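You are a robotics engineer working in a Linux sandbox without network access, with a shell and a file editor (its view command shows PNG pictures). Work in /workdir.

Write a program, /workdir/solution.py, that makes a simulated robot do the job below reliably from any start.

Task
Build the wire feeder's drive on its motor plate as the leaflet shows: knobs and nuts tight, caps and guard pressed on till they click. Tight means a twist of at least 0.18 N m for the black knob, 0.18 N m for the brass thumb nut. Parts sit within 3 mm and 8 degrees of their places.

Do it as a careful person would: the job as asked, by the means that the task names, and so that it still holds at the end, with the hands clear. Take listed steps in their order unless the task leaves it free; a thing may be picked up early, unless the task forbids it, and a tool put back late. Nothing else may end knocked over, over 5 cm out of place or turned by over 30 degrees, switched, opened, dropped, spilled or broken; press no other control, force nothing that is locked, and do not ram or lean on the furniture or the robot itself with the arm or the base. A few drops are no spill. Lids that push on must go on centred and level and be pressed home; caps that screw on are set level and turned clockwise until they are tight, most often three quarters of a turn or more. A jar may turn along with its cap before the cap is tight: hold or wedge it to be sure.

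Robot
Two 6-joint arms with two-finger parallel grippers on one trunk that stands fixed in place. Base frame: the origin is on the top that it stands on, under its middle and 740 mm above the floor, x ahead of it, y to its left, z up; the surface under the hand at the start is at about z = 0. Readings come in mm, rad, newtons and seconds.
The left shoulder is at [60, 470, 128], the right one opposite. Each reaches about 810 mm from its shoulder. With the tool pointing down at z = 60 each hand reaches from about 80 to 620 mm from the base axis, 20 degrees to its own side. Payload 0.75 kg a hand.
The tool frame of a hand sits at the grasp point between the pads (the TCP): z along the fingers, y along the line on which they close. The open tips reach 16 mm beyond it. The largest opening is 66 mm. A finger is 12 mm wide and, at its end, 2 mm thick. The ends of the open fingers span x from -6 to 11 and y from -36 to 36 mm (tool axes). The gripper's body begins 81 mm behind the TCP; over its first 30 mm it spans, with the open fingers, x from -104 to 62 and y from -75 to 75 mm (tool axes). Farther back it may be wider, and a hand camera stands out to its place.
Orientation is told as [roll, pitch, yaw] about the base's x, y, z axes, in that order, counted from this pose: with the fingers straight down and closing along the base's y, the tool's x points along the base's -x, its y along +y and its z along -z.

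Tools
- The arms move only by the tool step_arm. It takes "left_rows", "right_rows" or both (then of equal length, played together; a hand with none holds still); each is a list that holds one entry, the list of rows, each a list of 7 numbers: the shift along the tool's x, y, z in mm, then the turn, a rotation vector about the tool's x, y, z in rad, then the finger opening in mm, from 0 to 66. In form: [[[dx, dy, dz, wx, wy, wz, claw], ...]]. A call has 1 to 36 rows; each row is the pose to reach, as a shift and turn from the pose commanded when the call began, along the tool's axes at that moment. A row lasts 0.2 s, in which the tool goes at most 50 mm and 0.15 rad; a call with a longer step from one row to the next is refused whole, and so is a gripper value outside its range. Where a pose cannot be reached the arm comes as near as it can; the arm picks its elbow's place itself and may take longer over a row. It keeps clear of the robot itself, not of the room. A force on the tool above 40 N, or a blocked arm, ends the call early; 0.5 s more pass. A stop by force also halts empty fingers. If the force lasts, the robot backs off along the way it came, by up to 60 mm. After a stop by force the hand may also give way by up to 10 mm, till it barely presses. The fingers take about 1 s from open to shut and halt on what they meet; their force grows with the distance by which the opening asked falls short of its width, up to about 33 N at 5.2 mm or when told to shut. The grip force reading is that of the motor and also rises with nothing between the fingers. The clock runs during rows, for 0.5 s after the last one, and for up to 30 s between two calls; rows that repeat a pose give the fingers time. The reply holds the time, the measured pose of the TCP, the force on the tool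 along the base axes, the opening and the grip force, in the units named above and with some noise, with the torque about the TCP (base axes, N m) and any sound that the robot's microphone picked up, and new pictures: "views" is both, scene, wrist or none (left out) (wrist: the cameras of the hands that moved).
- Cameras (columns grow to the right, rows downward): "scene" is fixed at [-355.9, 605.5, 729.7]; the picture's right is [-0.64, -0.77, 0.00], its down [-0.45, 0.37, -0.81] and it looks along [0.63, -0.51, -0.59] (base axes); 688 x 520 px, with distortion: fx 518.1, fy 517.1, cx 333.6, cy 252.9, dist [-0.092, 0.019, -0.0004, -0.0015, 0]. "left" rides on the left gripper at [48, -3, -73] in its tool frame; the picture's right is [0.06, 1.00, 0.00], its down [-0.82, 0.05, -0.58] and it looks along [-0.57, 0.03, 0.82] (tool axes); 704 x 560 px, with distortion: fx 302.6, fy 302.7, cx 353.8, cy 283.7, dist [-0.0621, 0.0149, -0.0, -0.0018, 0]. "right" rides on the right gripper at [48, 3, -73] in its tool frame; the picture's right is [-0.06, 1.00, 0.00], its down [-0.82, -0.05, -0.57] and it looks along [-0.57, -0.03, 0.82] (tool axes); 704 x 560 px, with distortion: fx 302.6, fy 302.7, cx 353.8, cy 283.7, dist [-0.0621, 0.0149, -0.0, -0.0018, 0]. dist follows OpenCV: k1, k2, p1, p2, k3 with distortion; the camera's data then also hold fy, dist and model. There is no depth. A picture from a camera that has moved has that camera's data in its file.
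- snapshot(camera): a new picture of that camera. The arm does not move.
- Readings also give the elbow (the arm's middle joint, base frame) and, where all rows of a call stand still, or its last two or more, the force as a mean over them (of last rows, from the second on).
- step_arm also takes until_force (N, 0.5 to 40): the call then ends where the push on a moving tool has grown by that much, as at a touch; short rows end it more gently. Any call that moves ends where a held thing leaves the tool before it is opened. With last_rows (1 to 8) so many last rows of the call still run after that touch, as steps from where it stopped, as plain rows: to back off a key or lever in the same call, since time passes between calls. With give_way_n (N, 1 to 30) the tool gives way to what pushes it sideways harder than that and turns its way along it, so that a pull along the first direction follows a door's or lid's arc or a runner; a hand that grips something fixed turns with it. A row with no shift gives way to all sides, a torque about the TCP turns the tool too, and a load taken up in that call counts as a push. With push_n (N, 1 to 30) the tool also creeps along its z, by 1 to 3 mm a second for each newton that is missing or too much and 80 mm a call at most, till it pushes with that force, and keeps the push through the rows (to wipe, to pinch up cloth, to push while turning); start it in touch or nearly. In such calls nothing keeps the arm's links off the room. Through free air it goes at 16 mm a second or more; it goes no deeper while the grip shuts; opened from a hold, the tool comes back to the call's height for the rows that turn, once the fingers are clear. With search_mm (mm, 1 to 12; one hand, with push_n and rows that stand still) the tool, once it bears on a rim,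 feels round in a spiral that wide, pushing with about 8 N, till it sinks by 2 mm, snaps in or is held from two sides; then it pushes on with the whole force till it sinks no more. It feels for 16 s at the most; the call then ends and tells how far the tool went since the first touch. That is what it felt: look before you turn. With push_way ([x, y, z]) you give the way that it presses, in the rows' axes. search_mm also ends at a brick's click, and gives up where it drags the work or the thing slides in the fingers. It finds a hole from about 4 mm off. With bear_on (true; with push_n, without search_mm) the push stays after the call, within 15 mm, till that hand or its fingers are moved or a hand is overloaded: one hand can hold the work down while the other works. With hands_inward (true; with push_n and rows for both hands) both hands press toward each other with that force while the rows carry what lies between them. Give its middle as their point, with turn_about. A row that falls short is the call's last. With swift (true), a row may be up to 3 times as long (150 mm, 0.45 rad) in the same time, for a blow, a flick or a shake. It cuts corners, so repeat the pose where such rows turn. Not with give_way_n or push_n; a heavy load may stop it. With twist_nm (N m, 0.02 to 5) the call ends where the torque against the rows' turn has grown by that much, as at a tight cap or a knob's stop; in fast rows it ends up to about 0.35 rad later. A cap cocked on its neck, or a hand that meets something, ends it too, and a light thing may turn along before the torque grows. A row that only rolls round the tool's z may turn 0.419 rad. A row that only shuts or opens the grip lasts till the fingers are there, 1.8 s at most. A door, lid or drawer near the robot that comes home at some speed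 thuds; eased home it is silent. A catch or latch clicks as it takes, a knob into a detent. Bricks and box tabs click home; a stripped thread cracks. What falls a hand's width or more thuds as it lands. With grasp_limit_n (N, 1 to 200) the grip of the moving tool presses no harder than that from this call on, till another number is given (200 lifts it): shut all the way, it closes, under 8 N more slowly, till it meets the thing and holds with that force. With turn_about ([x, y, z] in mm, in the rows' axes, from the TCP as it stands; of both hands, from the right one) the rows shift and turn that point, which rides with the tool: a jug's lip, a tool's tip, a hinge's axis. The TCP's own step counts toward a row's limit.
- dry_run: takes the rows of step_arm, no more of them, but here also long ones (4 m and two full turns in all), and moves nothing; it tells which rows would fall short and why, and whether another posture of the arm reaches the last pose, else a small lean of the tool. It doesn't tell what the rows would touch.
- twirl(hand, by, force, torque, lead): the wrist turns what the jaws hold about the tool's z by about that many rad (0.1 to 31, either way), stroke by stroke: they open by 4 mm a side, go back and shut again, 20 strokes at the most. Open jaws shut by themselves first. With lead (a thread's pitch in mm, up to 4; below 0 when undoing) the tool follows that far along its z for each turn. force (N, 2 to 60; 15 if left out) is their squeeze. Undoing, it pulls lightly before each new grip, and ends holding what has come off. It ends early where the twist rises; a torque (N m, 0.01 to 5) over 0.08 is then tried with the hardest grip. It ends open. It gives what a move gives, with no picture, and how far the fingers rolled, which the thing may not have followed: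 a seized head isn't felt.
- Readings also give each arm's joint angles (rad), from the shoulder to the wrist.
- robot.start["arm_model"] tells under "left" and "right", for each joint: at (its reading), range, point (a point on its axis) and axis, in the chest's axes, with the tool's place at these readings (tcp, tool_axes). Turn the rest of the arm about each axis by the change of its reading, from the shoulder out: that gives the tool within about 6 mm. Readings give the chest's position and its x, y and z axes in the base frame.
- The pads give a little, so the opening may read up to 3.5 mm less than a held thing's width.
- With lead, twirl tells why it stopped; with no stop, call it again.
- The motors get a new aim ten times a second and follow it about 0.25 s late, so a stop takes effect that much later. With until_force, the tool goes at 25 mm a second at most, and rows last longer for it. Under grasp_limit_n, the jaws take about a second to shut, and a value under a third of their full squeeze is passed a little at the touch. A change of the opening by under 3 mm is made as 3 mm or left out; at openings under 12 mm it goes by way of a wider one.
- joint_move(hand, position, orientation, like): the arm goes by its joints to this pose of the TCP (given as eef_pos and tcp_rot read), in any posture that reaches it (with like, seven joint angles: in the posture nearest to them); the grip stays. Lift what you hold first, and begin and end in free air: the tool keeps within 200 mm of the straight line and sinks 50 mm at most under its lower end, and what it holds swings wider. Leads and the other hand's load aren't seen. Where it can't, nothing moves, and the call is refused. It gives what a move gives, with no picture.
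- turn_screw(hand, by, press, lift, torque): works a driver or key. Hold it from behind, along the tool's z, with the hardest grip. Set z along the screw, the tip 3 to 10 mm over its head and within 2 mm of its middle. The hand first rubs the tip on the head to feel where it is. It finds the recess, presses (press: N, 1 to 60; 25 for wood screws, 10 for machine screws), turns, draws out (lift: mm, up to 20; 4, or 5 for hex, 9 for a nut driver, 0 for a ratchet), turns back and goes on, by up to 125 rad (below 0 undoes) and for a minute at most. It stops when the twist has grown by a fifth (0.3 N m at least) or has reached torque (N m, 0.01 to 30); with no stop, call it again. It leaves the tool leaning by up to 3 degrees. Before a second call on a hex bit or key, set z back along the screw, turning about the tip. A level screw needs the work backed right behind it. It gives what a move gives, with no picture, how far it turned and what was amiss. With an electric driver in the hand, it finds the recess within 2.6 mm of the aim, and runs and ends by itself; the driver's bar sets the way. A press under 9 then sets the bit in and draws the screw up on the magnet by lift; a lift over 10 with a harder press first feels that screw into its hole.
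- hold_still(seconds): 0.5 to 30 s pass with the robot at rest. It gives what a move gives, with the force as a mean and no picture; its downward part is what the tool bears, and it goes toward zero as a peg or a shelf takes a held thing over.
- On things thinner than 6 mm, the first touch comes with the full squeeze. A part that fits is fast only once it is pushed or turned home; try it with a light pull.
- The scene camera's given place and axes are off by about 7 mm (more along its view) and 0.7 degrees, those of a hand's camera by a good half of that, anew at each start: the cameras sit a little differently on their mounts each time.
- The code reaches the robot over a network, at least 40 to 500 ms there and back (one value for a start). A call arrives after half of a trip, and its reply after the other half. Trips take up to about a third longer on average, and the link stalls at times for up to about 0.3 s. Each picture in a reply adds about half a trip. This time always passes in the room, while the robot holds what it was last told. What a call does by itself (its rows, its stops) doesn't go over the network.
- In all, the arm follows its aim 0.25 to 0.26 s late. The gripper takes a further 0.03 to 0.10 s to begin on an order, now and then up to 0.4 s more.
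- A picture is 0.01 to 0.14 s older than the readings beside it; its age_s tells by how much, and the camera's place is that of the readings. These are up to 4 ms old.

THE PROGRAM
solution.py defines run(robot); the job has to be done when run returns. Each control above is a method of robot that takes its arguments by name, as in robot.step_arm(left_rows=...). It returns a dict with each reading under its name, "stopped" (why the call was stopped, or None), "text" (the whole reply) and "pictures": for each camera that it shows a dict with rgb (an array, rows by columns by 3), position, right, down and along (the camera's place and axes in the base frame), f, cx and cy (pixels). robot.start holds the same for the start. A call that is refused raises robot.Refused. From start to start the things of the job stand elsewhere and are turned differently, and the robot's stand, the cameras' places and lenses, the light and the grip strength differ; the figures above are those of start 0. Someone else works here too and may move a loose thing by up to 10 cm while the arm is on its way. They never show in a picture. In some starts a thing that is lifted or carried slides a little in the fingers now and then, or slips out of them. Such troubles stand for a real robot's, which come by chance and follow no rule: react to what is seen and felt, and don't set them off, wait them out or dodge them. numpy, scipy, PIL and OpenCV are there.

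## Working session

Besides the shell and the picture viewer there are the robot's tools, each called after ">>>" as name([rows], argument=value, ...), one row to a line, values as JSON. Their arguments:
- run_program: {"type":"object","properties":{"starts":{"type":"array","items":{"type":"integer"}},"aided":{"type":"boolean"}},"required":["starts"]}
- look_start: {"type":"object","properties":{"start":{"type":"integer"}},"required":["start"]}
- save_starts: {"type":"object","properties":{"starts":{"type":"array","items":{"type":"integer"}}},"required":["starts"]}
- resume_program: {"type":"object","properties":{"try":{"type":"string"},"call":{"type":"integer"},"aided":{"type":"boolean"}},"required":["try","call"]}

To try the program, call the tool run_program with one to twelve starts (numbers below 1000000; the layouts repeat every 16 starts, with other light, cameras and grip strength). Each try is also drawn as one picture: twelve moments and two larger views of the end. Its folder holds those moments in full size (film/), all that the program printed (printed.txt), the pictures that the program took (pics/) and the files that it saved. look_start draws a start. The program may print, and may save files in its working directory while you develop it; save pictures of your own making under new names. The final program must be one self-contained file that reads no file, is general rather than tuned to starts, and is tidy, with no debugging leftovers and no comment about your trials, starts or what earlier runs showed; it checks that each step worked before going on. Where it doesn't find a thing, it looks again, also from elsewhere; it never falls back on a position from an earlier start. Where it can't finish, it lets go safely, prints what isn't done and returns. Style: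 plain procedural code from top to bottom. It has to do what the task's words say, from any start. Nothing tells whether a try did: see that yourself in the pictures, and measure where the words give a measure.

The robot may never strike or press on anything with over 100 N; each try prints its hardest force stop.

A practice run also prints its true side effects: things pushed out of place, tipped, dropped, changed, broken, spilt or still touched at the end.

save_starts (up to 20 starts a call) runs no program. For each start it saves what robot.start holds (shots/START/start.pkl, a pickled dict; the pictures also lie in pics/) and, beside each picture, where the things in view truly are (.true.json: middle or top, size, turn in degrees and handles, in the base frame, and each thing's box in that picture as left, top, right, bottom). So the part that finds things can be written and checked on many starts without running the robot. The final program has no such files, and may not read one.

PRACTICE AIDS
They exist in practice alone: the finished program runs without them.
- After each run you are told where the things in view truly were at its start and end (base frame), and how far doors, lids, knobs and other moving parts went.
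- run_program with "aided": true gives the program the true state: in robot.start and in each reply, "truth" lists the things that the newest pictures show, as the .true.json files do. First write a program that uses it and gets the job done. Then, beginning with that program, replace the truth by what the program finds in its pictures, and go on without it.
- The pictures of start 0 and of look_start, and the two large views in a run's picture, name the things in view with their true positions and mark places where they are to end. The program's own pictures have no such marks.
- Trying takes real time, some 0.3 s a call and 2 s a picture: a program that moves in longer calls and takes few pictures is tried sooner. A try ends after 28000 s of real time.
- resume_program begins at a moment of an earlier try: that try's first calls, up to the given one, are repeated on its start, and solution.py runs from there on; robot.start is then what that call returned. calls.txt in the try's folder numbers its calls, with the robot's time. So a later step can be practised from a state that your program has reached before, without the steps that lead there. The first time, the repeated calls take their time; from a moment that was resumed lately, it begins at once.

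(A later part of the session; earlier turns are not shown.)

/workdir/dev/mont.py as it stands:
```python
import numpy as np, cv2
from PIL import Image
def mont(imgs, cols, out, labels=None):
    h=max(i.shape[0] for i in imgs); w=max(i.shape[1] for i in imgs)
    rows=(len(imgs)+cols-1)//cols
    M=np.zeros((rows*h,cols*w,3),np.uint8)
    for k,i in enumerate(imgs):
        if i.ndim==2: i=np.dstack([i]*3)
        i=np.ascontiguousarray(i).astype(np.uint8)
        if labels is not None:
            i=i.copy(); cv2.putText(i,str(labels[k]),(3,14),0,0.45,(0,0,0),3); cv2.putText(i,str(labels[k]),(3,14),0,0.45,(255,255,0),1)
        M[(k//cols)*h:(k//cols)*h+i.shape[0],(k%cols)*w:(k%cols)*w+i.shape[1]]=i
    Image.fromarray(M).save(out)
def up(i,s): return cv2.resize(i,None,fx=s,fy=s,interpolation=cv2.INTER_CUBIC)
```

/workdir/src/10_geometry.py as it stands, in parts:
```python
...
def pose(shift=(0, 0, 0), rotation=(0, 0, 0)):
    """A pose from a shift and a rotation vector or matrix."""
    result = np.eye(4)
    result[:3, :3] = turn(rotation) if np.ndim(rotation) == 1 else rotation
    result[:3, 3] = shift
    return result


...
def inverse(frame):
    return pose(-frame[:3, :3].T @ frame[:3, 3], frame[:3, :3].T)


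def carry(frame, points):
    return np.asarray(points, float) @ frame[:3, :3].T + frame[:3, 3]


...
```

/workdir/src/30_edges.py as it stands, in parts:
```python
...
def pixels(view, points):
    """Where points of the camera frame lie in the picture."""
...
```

View /workdir/pics/t.png

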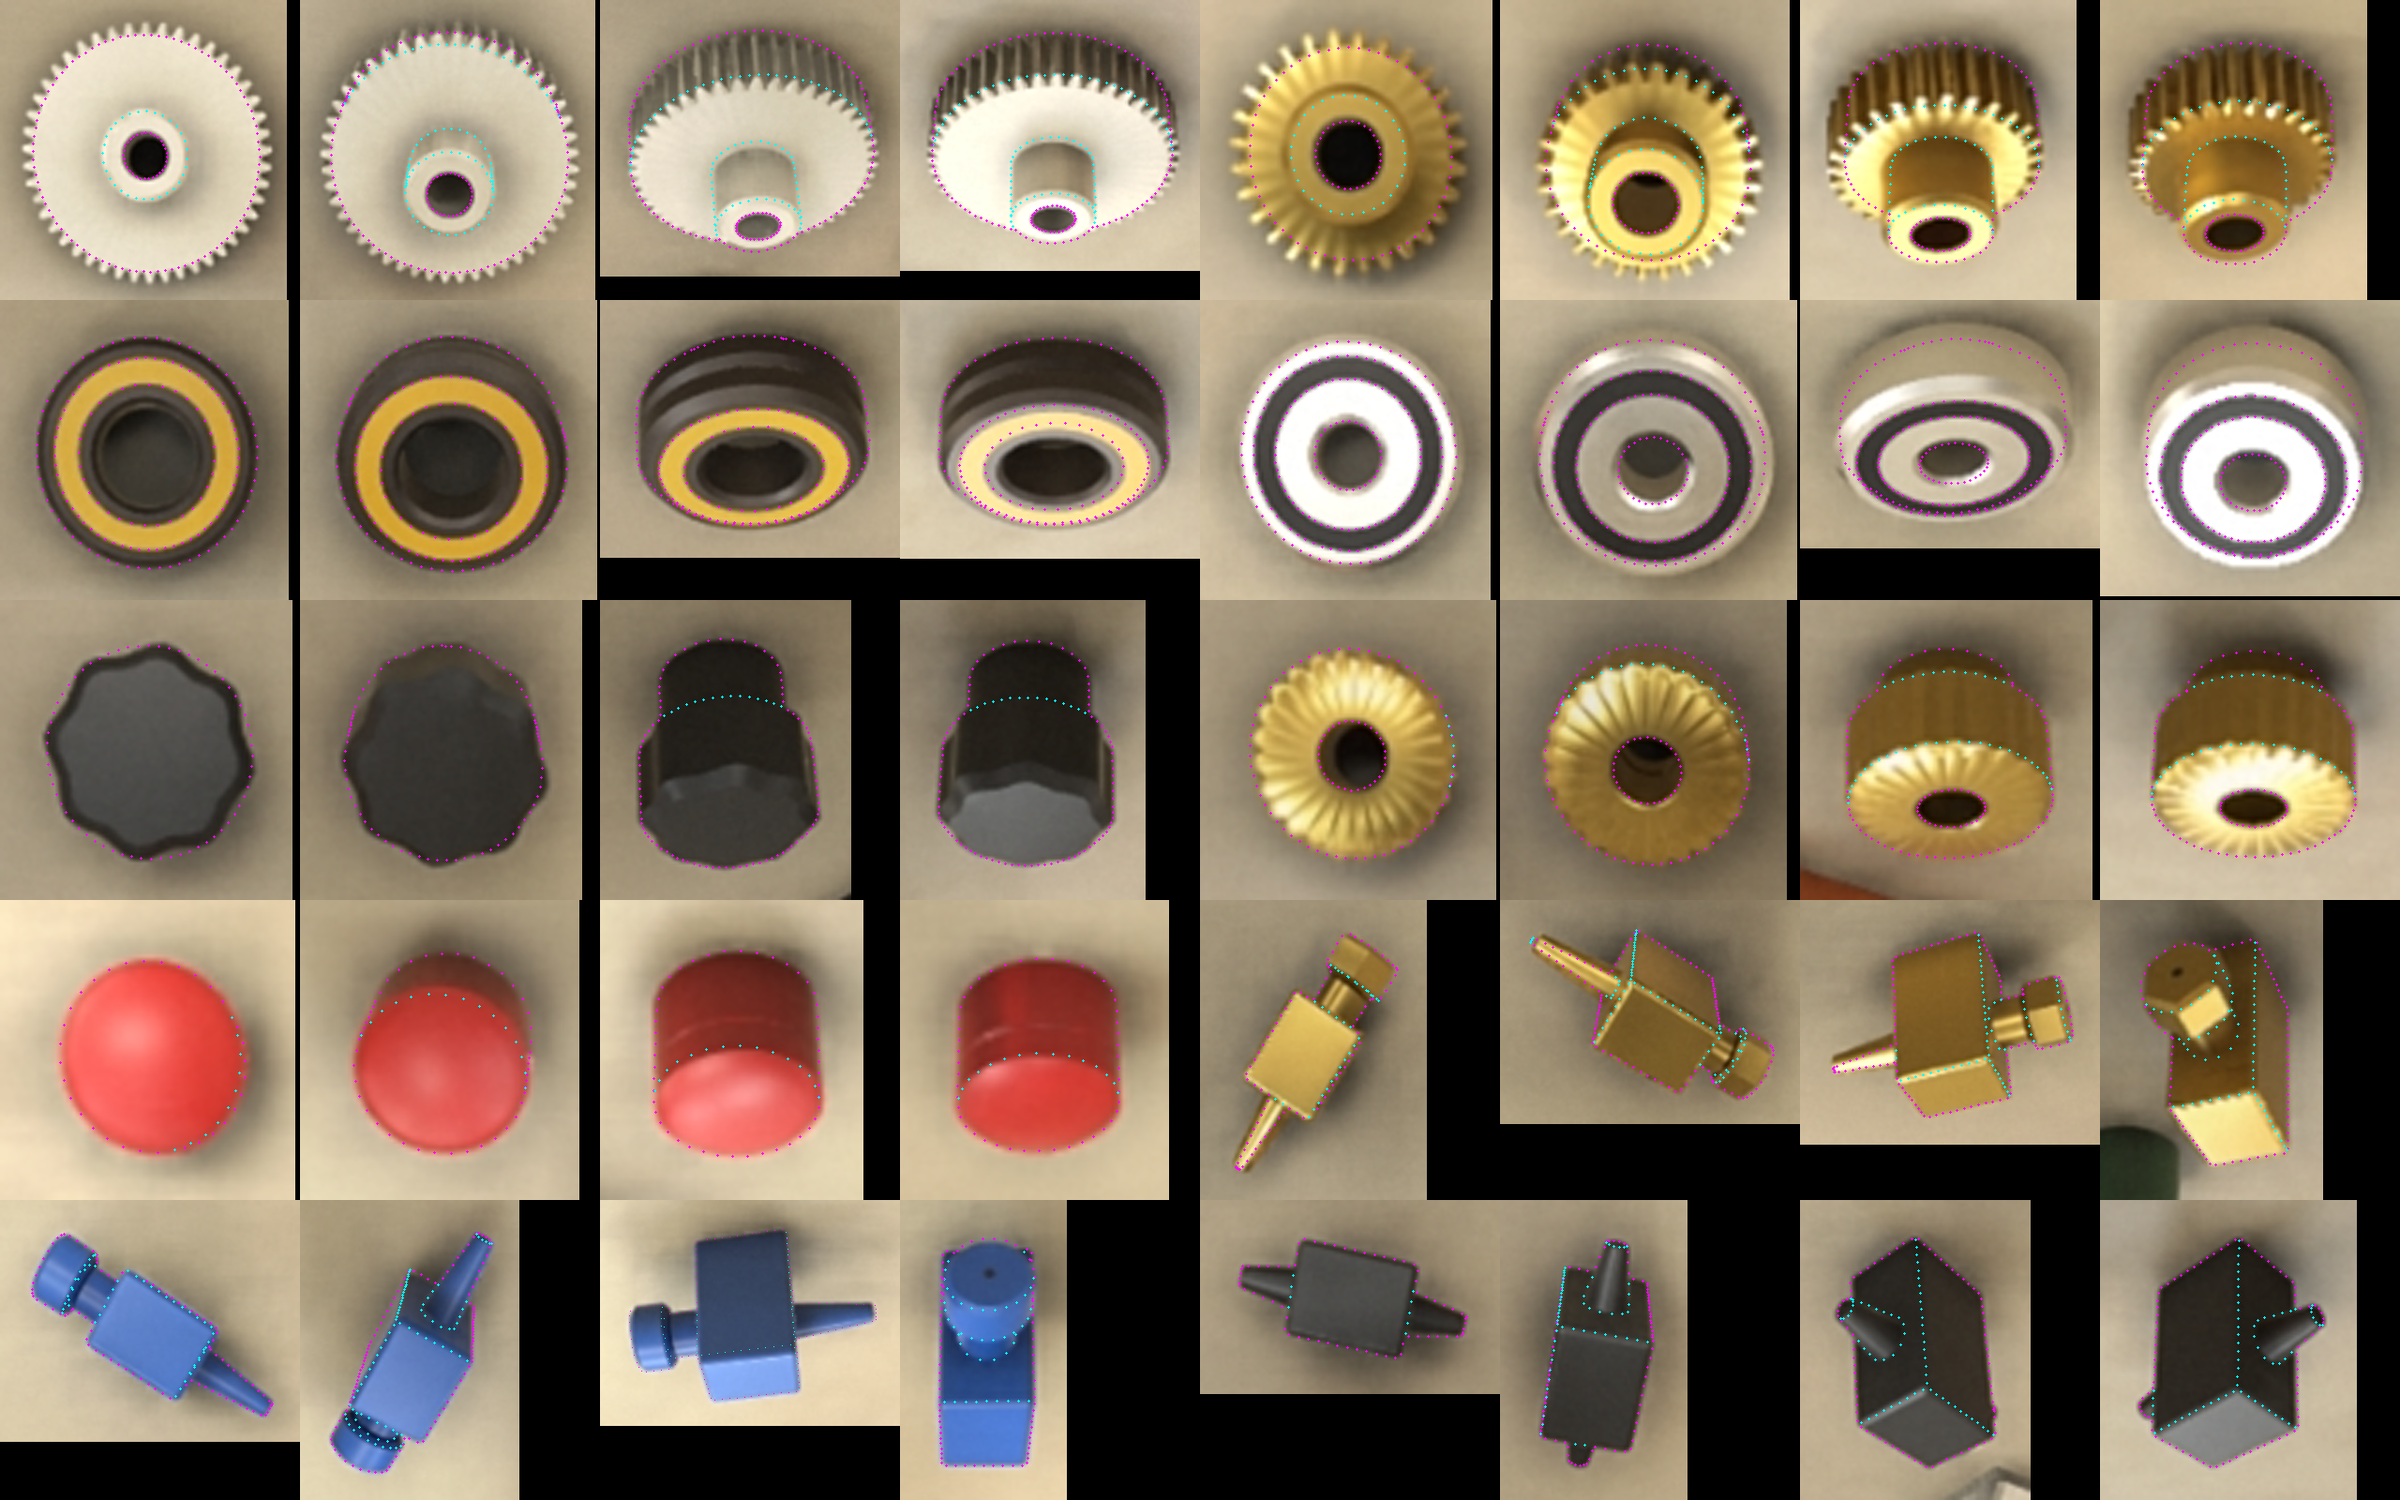

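```bash
cd /workdir/dev; cat > fing.py <<'EOF'
from pshapes import *
L=[l for l in pickle.load(open('../runs/005_start3/log.pkl','rb')) if l['tag']=='finger']
def mount0(h):
    s=1 if h=='left' else -1
    U,_,V=np.linalg.svd(np.array([[0.06*s,0.998,0],[-0.8175,0.049*s,-0.574],[-0.573,0.0345*s,0.819]]).T)
    return pose((47.6,-2.7*s,-73.3),U@V)
# clicked corners, right camera: (finger sign, name) -> {width: pixel}
CL={(-1,'tipf'):{66:(236,229),36:(281,227),0:(334,224)},(-1,'tipb'):{66:(243,255),36:(285,253)},(1,'tipf'):{66:(437,219),36:(391,221)},(1,'tipb'):{66:(435,246),36:(390,247)},
(-1,'apex'):{66:(215,274),36:(263,273)},(-1,'inb'):{66:(122,514),36:(190,516),0:(290,517)},(-1,'notch'):{66:(85,315),36:(168,311),0:(281,305)},(-1,'n2'):{66:(89,369),36:(168,365),0:(287,364)},
(-1,'bar_in'):{36:(54,436),0:(229,433)},(-1,'bar_out'):{0:(48,427)},(1,'bar_in'):{36:(531,416),0:(352,428)},(-1,'sq'):{36:(13,433),0:(175,430)},(-1,'bot'):{66:(117,537),36:(185,537),0:(289,539)},(1,'bot'):{66:(548,532),36:(466,536)}}
v=L[8]['pic']; M=mount0('right')
for (s,k),c in CL.items():
    if len(c)<2: continue
    f=lambda X:np.concatenate([pixels(v,carry(inverse(M),X+np.array([0,s*w/2,0])))-u for w,u in c.items()])
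    r=least_squares(f,[0,0,0.]); print(s,k,r.x,np.abs(r.fun).max().round(1))
mont([up(L[i]['pic']['rgb'][200:300,200:480],4) for i in (8,14)],1,'../pics/t.png')
EOF
python3 fing.py
```

```text
-1 tipf [ 7.18 -6.17 19.49] 0.7
-1 tipb [-2.4  -6.32 18.97] 0.2
1 tipf [ 7.26 -5.57 18.81] 0.2
1 tipb [-0.98 -6.11 16.07] 0.6
-1 apex [-0.07 -9.65  3.22] 0.8
-1 inb [-17.85 -13.36 -53.66] 4.3
-1 notch [ 18.74 -10.42 -37.04] 1.7
-1 n2 [ 11.89 -10.02 -42.56] 4.9
-1 bar_in [ 20.82 -10.64 -58.64] 1.0
1 bar_in [ 18.77   0.79 -56.99] 1.6
-1 sq [ 19.69 -16.95 -57.64] 0.9
-1 bot [-19.51 -13.46 -56.64] 5.6
1 bot [-21.23   1.1  -56.64] 0.1
```

View /workdir/pics/t.png

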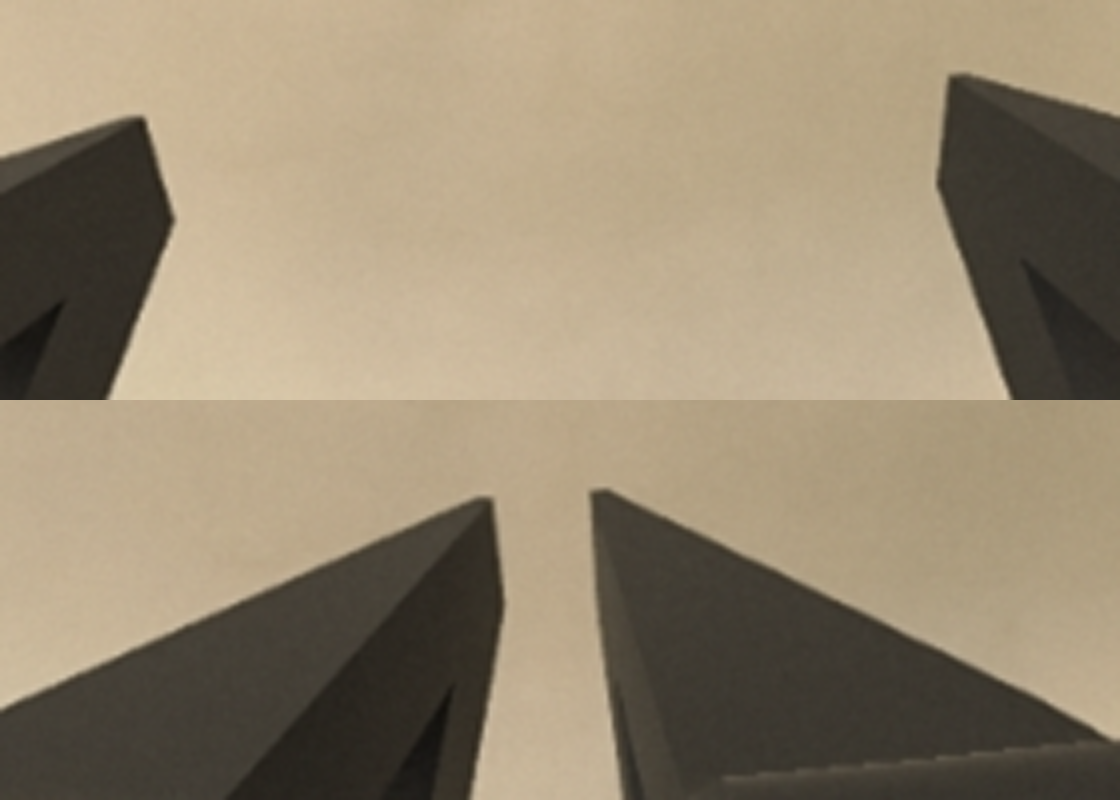

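```bash
cd /workdir && ls -la . src dev runs && cat src/10_geometry.py
```

```text
.:
total 44
drwxr-xr-x  8 agent agent 4096 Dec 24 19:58 .
drwxr-xr-x 22 root  root  4096 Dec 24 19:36 ..
drwxr-xr-x  2 agent agent 4096 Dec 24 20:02 dev
drwxr-xr-x  2 agent agent 4096 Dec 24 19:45 pics
drwxr-xr-x  6 agent agent 4096 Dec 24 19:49 runs
drwxr-xr-x 18 agent agent 4096 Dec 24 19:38 shots
-rw-r--r--  1 agent agent 5523 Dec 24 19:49 solution.py
drwxr-xr-x  2 agent agent 4096 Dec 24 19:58 src
drwxr-xr-x  3 agent agent 4096 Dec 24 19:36 start0

dev:
total 138780
drwxr-xr-x 2 agent agent      4096 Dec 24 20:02 .
drwxr-xr-x 8 agent agent      4096 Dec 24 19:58 ..
-rw-r--r-- 1 agent agent      1652 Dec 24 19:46 ba0.py
-rw-r--r-- 1 agent agent      2400 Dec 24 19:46 ba1.py
-rw-r--r-- 1 agent agent      4594 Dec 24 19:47 ba2.py
-rw-r--r-- 1 agent agent      1198 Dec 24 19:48 ba3.py
-rw-r--r-- 1 agent agent      1204 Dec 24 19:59 core.py
-rw-r--r-- 1 agent agent       579 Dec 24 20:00 crops.py
-rw-r--r-- 1 agent agent      1330 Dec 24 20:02 fing.py
-rw-r--r-- 1 agent agent       924 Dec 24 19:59 fitplate.py
-rw-r--r-- 1 agent agent      3419 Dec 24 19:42 lib0.py
-rw-r--r-- 1 agent agent       717 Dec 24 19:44 mont.py
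-rw-r--r-- 1 agent agent      1063 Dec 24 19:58 ortho.py
-rw-r--r-- 1 agent agent 142025596 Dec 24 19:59 platefits.pkl
-rw-r--r-- 1 agent agent      2076 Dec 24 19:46 poses0.pkl
-rw-r--r-- 1 agent agent      1596 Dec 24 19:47 poses1.pkl
-rw-r--r-- 1 agent agent      4356 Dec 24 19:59 pshapes.py
-rw-r--r-- 1 agent agent      1739 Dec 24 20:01 tuneparts.py
-rw-r--r-- 1 agent agent       501 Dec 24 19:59 tuneplate.py

runs:
total 24
drwxr-xr-x 6 agent agent 4096 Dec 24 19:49 .
drwxr-xr-x 8 agent agent 4096 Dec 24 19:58 ..
drwxr-xr-x 3 agent agent 4096 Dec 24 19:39 002_start1
drwxr-xr-x 4 agent agent 4096 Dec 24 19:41 003_start1
drwxr-xr-x 4 agent agent 4096 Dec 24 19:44 004_start3
drwxr-xr-x 4 agent agent 4096 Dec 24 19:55 005_start3

src:
total 28
drwxr-xr-x 2 agent agent 4096 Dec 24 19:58 .
drwxr-xr-x 8 agent agent 4096 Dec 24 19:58 ..
-rw-r--r-- 1 agent agent 5569 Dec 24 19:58 10_geometry.py
-rw-r--r-- 1 agent agent 8631 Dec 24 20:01 30_edges.py
import cv2
import numpy as np
from scipy.optimize import least_squares
from scipy.spatial import ConvexHull
from scipy.spatial.transform import Rotation


# ---------------------------------------------------------------- poses (4 x 4, mm)

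def turn(vector):
    return Rotation.from_rotvec(np.asarray(vector, float)).as_matrix()


def turn_of(matrix):
    return Rotation.from_matrix(matrix[:3, :3]).as_rotvec()


def pose(shift=(0, 0, 0), rotation=(0, 0, 0)):
    """A pose from a shift and a rotation vector or matrix."""
    result = np.eye(4)
    result[:3, :3] = turn(rotation) if np.ndim(rotation) == 1 else rotation
    result[:3, 3] = shift
    return result


def flat(x, y, z=0.0, yaw=0.0):
    return pose((x, y, z), (0, 0, yaw))


def inverse(frame):
    return pose(-frame[:3, :3].T @ frame[:3, 3], frame[:3, :3].T)


def carry(frame, points):
    return np.asarray(points, float) @ frame[:3, :3].T + frame[:3, 3]


def twist_of(frame):
    return np.r_[frame[:3, 3], turn_of(frame)]


def unit(vectors):
    vectors = np.asarray(vectors, float)
    return vectors / np.maximum(np.linalg.norm(vectors, axis=-1, keepdims=True), 1e-9)


def yaw_of(frame):
    return np.arctan2(frame[1, 0] - frame[0, 1], frame[0, 0] + frame[1, 1])


def tilt_of(frame):
    return np.arccos(np.clip(frame[2, 2], -1, 1))


def wrap(angle, period=2 * np.pi):
    return (angle + period / 2) % period - period / 2


# ---------------------------------------------------------------- shapes made of convex solids

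def circle(radius, z, x=0.0, y=0.0, corners=32):
    angles = np.arange(corners) * 2 * np.pi / corners
    return np.c_[x + radius * np.cos(angles), y + radius * np.sin(angles), np.full(corners, float(z))]


def lathe(*profile, x=0.0, y=0.0, corners=32):
    """The corners of an upright round solid with this profile of (radius, z)."""
    return np.vstack([circle(radius, z, x, y, corners) for radius, z in profile])


def spout(z, *profile, corners=12):
    """The corners of a round solid that lies along x at height z; profile is of (radius, x)."""
    return lathe(*profile, corners=corners)[:, [2, 0, 1]] + (0, 0, z)


def block(xs, ys, zs):
    return np.array([(x, y, z) for x in xs for y in ys for z in zs], float)


def along_lines(starts, ends, spacing):
    """Evenly spread points on the lines, their directions, and the line that each lies on."""
    counts = np.maximum(1, np.round(np.linalg.norm(ends - starts, axis=1) / spacing)).astype(int)
    line = np.repeat(np.arange(len(counts)), counts)
    share = np.concatenate([(np.arange(count) + 0.5) / count for count in counts])
    return starts[line] + (ends - starts)[line] * share[:, None], unit(ends - starts)[line], line


def make_shape(solids, marks=(), hidden=(), spacing=1.5):
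    """solids: convex point sets; marks: closed outlines on upper faces; hidden: solids that only block the view."""
    bodies, edges = [], []
    for number, corners in enumerate([*solids, *hidden]):
        hull = ConvexHull(corners)
        middle = (corners.min(0) + corners.max(0)) / 2
        bodies.append(dict(planes=np.unique(hull.equations.round(5), axis=0), corners=corners[hull.vertices],
                           middle=middle, radius=np.linalg.norm(corners - middle, axis=1).max()))
        if number >= len(solids):
            continue
        face, side = np.nonzero(hull.neighbors > np.arange(len(hull.neighbors))[:, None])
        first, second = hull.equations[face, :3], hull.equations[hull.neighbors[face, side], :3]
        real = (first * second).sum(1) < 0.9999
        ends = [corners[hull.simplices[face, (side + k) % 3]][real] for k in (1, 2)]
        points, tangents, line = along_lines(*ends, spacing)
        edges.append((points, tangents, first[real][line], second[real][line], np.zeros(len(line), bool)))
    for mark in marks:
        points, tangents, line = along_lines(mark, np.roll(mark, 1, 0), spacing)
        up = np.tile((0.0, 0.0, 1.0), (len(line), 1))
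        edges.append((points, tangents, up, up, np.ones(len(line), bool)))
    names = ("points", "tangents", "first", "second", "painted")
    return dict(zip(names, map(np.concatenate, zip(*edges))), bodies=bodies,
                corners=np.vstack([body["corners"] for body in bodies]))


def crosses(shape, origins, ways, near, far, margin=0.0):
    """Which of the lines origin + s * way, near < s < far, pass through the shape, grown by margin."""
    hit = np.zeros(len(origins), bool)
    for body in shape["bodies"]:
        offsets = body["middle"] - origins
        gaps = (offsets ** 2).sum(1) - (offsets * ways).sum(1) ** 2
        index = np.nonzero(~hit & (gaps < (body["radius"] + abs(margin)) ** 2))[0]
        if len(index) == 0:
            continue
        normals = body["planes"][:, :3].T
        slope = ways[index] @ normals + 1e-9
        reach = (margin - body["planes"][:, 3] - origins[index] @ normals) / slope
        enter = np.maximum(np.where(slope < 0, reach, -1e9).max(1), near)
        leave = np.minimum(np.where(slope > 0, reach, 1e9).min(1), np.broadcast_to(far, len(hit))[index])
        hit[index] = enter < leave
    return hit


def blocked(points, blockers):
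    """Which points (camera frame) are hidden by the blockers: (shape, pose in the camera frame, margin)."""
    hidden = np.zeros(len(points), bool)
    for shape, place, margin in blockers:
        back = inverse(place)
        local = carry(back, points)
        ways = back[:3, 3] - local
        hidden |= crosses(shape, local, unit(ways), 0.3, np.linalg.norm(ways, axis=1), margin)
    return hidden
```

```bash
cd /workdir && cat src/30_edges.py && cat dev/core.py dev/pshapes.py
```

```text
# ---------------------------------------------------------------- fitting shapes to the edges in a picture

def pixels(view, points):
    """Where points of the camera frame lie in the picture."""
    depth = np.maximum(points[..., 2], 1.0)
    x, y = np.clip(points[..., 0] / depth, -2, 2), np.clip(points[..., 1] / depth, -2, 2)
    k1, k2, p1, p2, k3 = view["dist"]
    r2 = x * x + y * y
    gain = 1 + r2 * (k1 + r2 * (k2 + r2 * k3))
    return np.stack([view["f"] * (x * gain + 2 * p1 * x * y + p2 * (r2 + 2 * x * x)) + view["cx"],
                     view["fy"] * (y * gain + p1 * (r2 + 2 * y * y) + 2 * p2 * x * y) + view["cy"]], -1)


def rays(view, spots):
    """The lines of sight (camera frame, depth 1) through these pixels."""
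    lens = np.array([[view["f"], 0, view["cx"]], [0, view["fy"], view["cy"]], [0, 0, 1.0]])
    plain = cv2.undistortPoints(np.asarray(spots, float).reshape(-1, 1, 2), lens, np.asarray(view["dist"], float))
    return np.c_[plain[:, 0], np.ones(len(plain))]


def in_frame(view, spots, border=3):
    height, width = view["rgb"].shape[:2]
    return ((spots >= border) & (spots <= (width - 1 - border, height - 1 - border))).all(-1)


def sample(image, spots):
    spots = spots.astype(np.float32)
    return cv2.remap(image, spots[..., 0], spots[..., 1], cv2.INTER_LINEAR, borderMode=cv2.BORDER_REPLICATE)


def seen_edges(view, shape, place, blockers=()):
    """The shape's visible edge points, their directions, and how surely each shows as an edge."""
    eye = inverse(place)[:3, 3]
    ways = unit(eye - shape["points"])
    first, second = (ways * shape["first"]).sum(1) > 0, (ways * shape["second"]).sum(1) > 0
    sharp = shape["painted"] | ((shape["first"] * shape["second"]).sum(1) < 0.6)
    steep = np.abs((ways * shape["tangents"]).sum(1)) < 0.97
    index = np.nonzero(((first != second) | (first & second & sharp)) & steep)[0]
    seen = carry(place, shape["points"][index])
    index = index[in_frame(view, pixels(view, seen)) & (seen[:, 2] > 5)]
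    index = index[~blocked(carry(place, shape["points"][index]), [(shape, place, -0.05), *blockers])]
    points, ways = shape["points"][index], ways[index]
    outward = unit(shape["first"][index] + shape["second"][index])
    outward = unit(outward - ways * (outward * ways).sum(1, keepdims=True))
    free = (first != second)[index] & ~crosses(shape, points + 0.4 * outward, -ways, -1e3, 1e3)
    weights = np.where(free | shape["painted"][index], 1.0, np.where((first != second)[index], 0.4, 0.25))
    return points, shape["tangents"][index], weights


def edge_normals(view, points, tangents):
    spots = pixels(view, points)
    along = unit(pixels(view, points + 0.1 * tangents) - spots)
    return spots, along[:, ::-1] * (1, -1)


def edge_strength(view, spots, normals):
    """How strongly the colour changes across the normals, 0 to 1; changes along them count against it."""
    tensor = sample(view["tensor"], spots)
    nx, ny = normals[..., 0], normals[..., 1]
    across = tensor[..., 0] * nx * nx + 2 * tensor[..., 1] * nx * ny + tensor[..., 2] * ny * ny
    return np.sqrt(np.maximum(across - 2 * (tensor[..., 0] + tensor[..., 2] - across), 0))


def prepare_edges(view):
    """Adds the colour gradients' outer product to the view; dark and bright areas count alike."""
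    image = cv2.GaussianBlur(40 * np.log(view["rgb"].astype(np.float32) + 50), (0, 0), 0.8)
    across, down = (cv2.Scharr(image, cv2.CV_32F, *order, scale=1 / 32) for order in ((1, 0), (0, 1)))
    view["tensor"] = np.dstack([(across * across).sum(2), (across * down).sum(2), (down * down).sum(2)])
    view["grain"] = 0.6 + 2.0 * np.sqrt(np.percentile(view["tensor"][..., 0] + view["tensor"][..., 2], 40))


def nearest_edges(view, spots, normals, reach):
    """For each spot the distance along its normal to the likeliest edge, and how clear that edge is (0 to 1)."""
    steps = np.arange(-np.ceil(reach + 1.5), np.ceil(reach + 1.5) + 0.1, 0.5)
    strength = edge_strength(view, spots[:, None] + normals[:, None] * steps[:, None], normals[:, None])
    strength = cv2.GaussianBlur(strength.astype(np.float32), (5, 1), 1.0)
    left, middle, right = strength[:, :-2], strength[:, 1:-1], strength[:, 2:]
    clear = np.where((middle >= left) & (middle > right), middle ** 2 / (middle ** 2 + view["grain"] ** 2), 0)
    merit = clear * np.sqrt(middle) * np.exp(-(steps[1:-1] / reach) ** 2)
    pick = (np.arange(len(spots)), merit.argmax(1))
    bend = np.minimum(left[pick] - 2 * middle[pick] + right[pick], -1e-6)
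    return steps[1:-1][pick[1]] + np.clip(0.25 * (left[pick] - right[pick]) / bend, -0.3, 0.3), clear[pick]


def edge_slopes(view, place, points, normals):
    """How far the points move along their normals in the picture for a shift and a turn of the shape."""
    seen = carry(place, points)
    spots = pixels(view, seen)
    shift = np.stack([((pixels(view, seen + 0.01 * axis) - spots) * normals).sum(1) * 100 for axis in place[:3, :3].T], 1)
    return np.c_[shift, np.cross(points, shift)]


def fit_shape(view, shape, guess, doubt, reaches, blockers=(), start=None):
    """Moves the shape from its guessed pose (camera frame) onto the picture's edges.

    doubt: how far the guess may be off along and about the shape's axes; reaches: pixels searched in each round.
    Returns the pose, the share of the edges that are confirmed, and what the picture tells (inverse covariance).
    """
    place = guess if start is None else start
    trust = np.diag(1 / np.asarray(doubt, float) ** 2)
    told = np.zeros((6, 6))
    for reach in reaches:
        points, tangents, weights = seen_edges(view, shape, place, blockers)
        if len(points) < 12:
            return place, 0.0, told
        spots, normals = edge_normals(view, carry(place, points), tangents @ place[:3, :3].T)
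        offsets, clear = nearest_edges(view, spots, normals, reach)
        slopes = edge_slopes(view, place, points, normals)
        back, step = twist_of(inverse(place) @ guess), np.zeros(6)
        for softness in np.array([1.0, 0.5, 0.3, 0.25]) * reach + 0.25:
            agree = clear / (1 + ((offsets - slopes @ step) / softness) ** 2) ** 2
            pull = slopes.T * weights * agree / (1 + 0.15 * reach ** 2)
            told = pull @ slopes
            step = np.linalg.solve(told + trust, pull @ offsets + trust @ back)
        place = place @ pose(step[:3], step[3:])
    agree = clear * np.exp(-((offsets - slopes @ step) / 1.3) ** 2)
    return place, (weights * agree).sum() / weights.sum(), told


def edge_maps(view, blur):
    """For eight directions, how clear an edge runs near each pixel."""
    if ("maps", blur) not in view:
        tensor = view["tensor"]
        maps = []
        for angle in np.arange(8) * np.pi / 8:
            nx, ny = np.float32(np.cos(angle)), np.float32(np.sin(angle))
            across = tensor[..., 0] * nx * nx + 2 * tensor[..., 1] * nx * ny + tensor[..., 2] * ny * ny
            power = np.maximum(across - 2 * (tensor[..., 0] + tensor[..., 2] - across), 0)
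            clear = power / (power + np.float32(2 * view["grain"] ** 2))
            maps.append(np.pad(cv2.GaussianBlur(clear, (0, 0), blur), 100))
        view["maps", blur] = maps
    return view["maps", blur]


def slide_shape(view, shape, place, span, blockers=(), blur=1.5):
    """The shift in the picture, up to span pixels, that lays the shape best on the edges, and how well (0 to 1)."""
    points, tangents, weights = seen_edges(view, shape, place, blockers)
    if len(points) < 12:
        return np.zeros(2), 0.0
    every = slice(None, None, 1 + len(points) // 250)
    spots, normals = edge_normals(view, carry(place, points[every]), tangents[every] @ place[:3, :3].T)
    bins = np.round(np.arctan2(normals[:, 1], normals[:, 0]) * 8 / np.pi).astype(int) % 8
    maps, span = edge_maps(view, blur), int(min(span, 99))
    votes = np.zeros((2 * span + 1, 2 * span + 1), np.float32)
    for (u, v), direction, weight in zip(np.round(spots).astype(int) + 100, bins, weights[every]):
        votes += maps[direction][v - span:v + span + 1, u - span:u + span + 1] * np.float32(weight)
    row, column = np.unravel_index(votes.argmax(), votes.shape)
    return np.array([column - span, row - span], float), votes.max() / weights[every].sum()


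def slid(view, shape, place, shift, normal):
    """The pose, moved within the plane with this normal (camera frame) so that its picture shifts by so many pixels."""
    middle = carry(place, shape["corners"].mean(0))
    way = rays(view, pixels(view, middle) + shift)[0]
    return pose(way * (middle @ normal) / (way @ normal) - middle) @ place
import glob, pickle, sys, time, json
for _f in sorted(glob.glob('/workdir/src/[0-9]*.py')):
    exec(compile(open(_f).read(), _f, 'exec'))
from mont import mont, up
np.set_printoptions(suppress=True, precision=2, linewidth=170)
def read_cam(p):
    U,_,V=np.linalg.svd(np.array([p['right'],p['down'],p['along']],float).T)
    return pose(p['position'],U@V)
def read_tool(r,h):
    return pose(r[h+'_eef_pos'],Rotation.from_euler('xyz',r[h+'_tcp_rot']).as_matrix()@np.diag([-1.,1,-1]))
def draw(view, items, box=None, s=3, blockers=(), pad=12):
    """items: list of (shape, place)"""
    E=[seen_edges(view,sh,pl,blockers) for sh,pl in items]
    U=[pixels(view,carry(pl,e[0])) for (sh,pl),e in zip(items,E)]
    if box is None:
        a=np.vstack(U); box=np.r_[a.min(0)-pad,a.max(0)+pad].astype(int) if len(a) else (0,0,704,560)
    x0,y0,x1,y1=max(box[0],0),max(box[1],0),box[2],box[3]
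    if s>50: s=s/max(x1-x0,y1-y0)
    im=up(np.ascontiguousarray(view['rgb'][y0:y1,x0:x1]),s)
    for u,e in zip(U,E):
        for (x,y),w in zip(u,e[2]):
            cv2.circle(im,(int(round((x-x0+0.5)*s-0.5)),int(round((y-y0+0.5)*s-0.5))),1 if s>2.5 else 0,(255,0,255) if w>0.9 else (0,255,255),-1)
    return im
from core import *
def rounded(hx,hy,r,z):
    a=np.radians(np.arange(0,91,15))
    q=np.c_[hx-r+r*np.cos(a),hy-r+r*np.sin(a)]
    q=np.vstack([q,(q*[-1,1])[::-1],q*[-1,-1],(q*[1,-1])[::-1]])
    return np.c_[q,np.full(len(q),float(z))]
def mk(yx): return np.array([(x,y,0.) for y,x in yx])
def plate(H=62,r=10.2,t=8,Ax=42.2,Ay=74.1,Az=34.6,Sx=41.9,Sy=26.4,Sz=8,Gx=-10.7,Gy=32,Gz=33.3,Px=-29.8,Pz=19,Fx=-36,Fy=60,Fz=12.4,rp=4,rt=3,rs=2.5,Kx=7.8,Ky=72,Kz=6,kx=7.4,ky=9.4,kt=2,ax=0,ay=0,bv=0.8,tp=2.5,rf=2.8,rft=2,kw=5.3,kv=4.2):
    S=[np.vstack([rounded(H-bv,100-bv,r-bv,0),rounded(H,100,r,-bv),rounded(H,100,r,-t)])]
    def post(x,y,z,r,tip): return lathe((r,0),(r,z-tp),(tip,z),x=x,y=y,corners=16)
    for s in (1,-1):
        S+=[post(Ax,s*Ay,Az,rp,rt),post(Gx,s*Gy,Gz,rp,rt),post(Sx,s*Sy,Sz,rs,1.5),post(Fx,s*Fy,Fz,rf,rft)]
    S.append(post(Px,0,Pz,rp,rt))
    for y in (Ky,0,-Ky):
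        for s in (1,-1):
            S+=[block((Kx+s*kx,Kx+s*(kx+kt)),(y-kw,y+kw),(0,Kz)),block((Kx-kv,Kx+kv),(y+s*ky,y+s*(ky+kt)),(0,Kz))]
    M=[mk([(0.3,55.7),(-22.15,55.7),(-22.15,59.65),(-35.1,54.6),(-22.15,49.55),(-22.15,53.45),(0.3,53.45)]),
       mk([(35,58.75),(32.85,50.55),(26.05,50.55),(24.05,58.75)]),mk([(23.25,58.75),(23.25,50.55),(21.4,50.55),(21.4,58.75)]),
       mk([(19.85,58.75),(19.85,50.55),(12.4,50.55),(12.6,58.75)]),mk([(11.35,58.75),(11.35,50.55),(4.7,50.55),(4.9,58.75)])]
    return make_shape(S,[m+(ax,ay,0) for m in M[:1]],spacing=2.0)
def gear(R=22,h=10,rh=7,rb=4.3): return make_shape([lathe((R,0),(R,h)),lathe((rh,h),(rh,22))],[circle(rb,22)])
def pinion(R=13,h=10,rh=7,rb=4.3): return make_shape([lathe((R,0),(R,h)),lathe((rh,h),(rh,20))],[circle(rb,20)])
def yellow(c=1.5,r1=14.7,r2=10.7): return make_shape([lathe((18-c,0),(18,c),(18,12-c),(18-c,12))],[circle(r1,12),circle(r2,12)])
def silver(c=1.5,r1=14.7,r2=11,rb=4.6): return make_shape([lathe((18-c,0),(18,c),(18,12-c),(18-c,12))],[circle(r1,12),circle(r2,12),circle(rb,12)])
def knob(R=13,h=14,rs=10,c=1.5): return make_shape([lathe((rs,0),(rs,h)),lathe((R,h),(R,28-c),(R-c,28))])
def nut(R=12.5,h=6,rs=8.5,c=1.5,rb=4.3): return make_shape([lathe((rs,0),(rs,h)),lathe((R,h),(R,18-c),(R-2*c,18))],[circle(rb,18)])
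def cap(R=9,h=12,r2=5): return make_shape([lathe((R,0),(R,h),(r2,13.5),(1,14))])
def guide(L=9,W=7,z=16.5,n=24,r1=3,r2=1.5,rn=4,a=15,b=22,rh=6.3): return make_shape([block((-L,L),(-W,W),(0,28)),spout(z,(r1,L),(r2,n)),spout(z,(rn,-L),(rn,-a)),spout(z,(rh,-a),(rh,-b))])
def black(L=9,W=7,z=16.5,n=18,r1=3,r2=1.5): return make_shape([block((-L,L),(-W,W),(0,28)),spout(z,(r1,L),(r2,n)),spout(z,(r1,-L),(r2,-n))])
def green(rh=10,h=24,L=46,w=7,hb=9,hp=9.5,rp=12,z1=22,r1=4,r2=3,rb=4.6): return make_shape([lathe((rh,0),(rh,h)),block((0,L),(-w,w),(0,hb)),lathe((rp,0),(rp,hp),x=L),lathe((r1,hp),(r1,z1),x=L,corners=12),lathe((r2,z1),(r2,31),x=L,corners=12)],[circle(rb,h)])
def guard(x0=-19,x1=-1,L=60,h=24,rt=6,Y=60,ht=24,a0=-18,a1=-3,aw=15,ah=35,t=9,tw=14,rb=3.5): return make_shape([block((x0,x1),(-L,L),(h-2,h)),block((x0,x0+2),(-L,L),(0,h)),block((x0,x1),(L-2,L),(0,h)),block((x0,x1),(-L,2-L),(0,h)),lathe((rt,0),(rt,ht),y=Y,corners=16),lathe((rt,0),(rt,ht),y=-Y,corners=16),block((a0,a1),(-aw,aw),(h,ah)),block((x1,t),(-tw,tw),(h-2,h))],[circle(rb,ht,y=Y,corners=16),circle(rb,ht,y=-Y,corners=16)])
import inspect
def defaults(f): return {k:v.default for k,v in inspect.signature(f).parameters.items()}
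def score(view,sh,pl,bl=()):
    p,t,w=seen_edges(view,sh,pl,bl); s,n=edge_normals(view,carry(pl,p),t@pl[:3,:3].T)
    return (w*np.sqrt(edge_strength(view,s[None],n[None])[0])).sum()/w.sum()
def tune(f,views,places,guess,doubt,rounds=(1.5,0.8,0.4,0.2),only=None,P=None):
    P=P or defaults(f)
    def ev(P,fit=1):
        sh=f(**P); pl=[fit_shape(v,sh,g,doubt,(1.5,)*fit,start=p)[0] for v,p,g in zip(views,places,guess)]
        return np.mean([score(v,sh,p) for v,p in zip(views,pl)]),pl
    for st in rounds:
        best,places=ev(P,2)
        for k in only or P:
            for sg in (1,-1):
                moved=False
                for it in range(3):
                    Q=dict(P); Q[k]=round(Q[k]+sg*st,2)
                    try: s,pl=ev(Q)
                    except Exception: break
                    if s>best+1e-4: best,P,moved=s,Q,True; places=pl
                    else: break
                if moved: break
    return P,places,best
```

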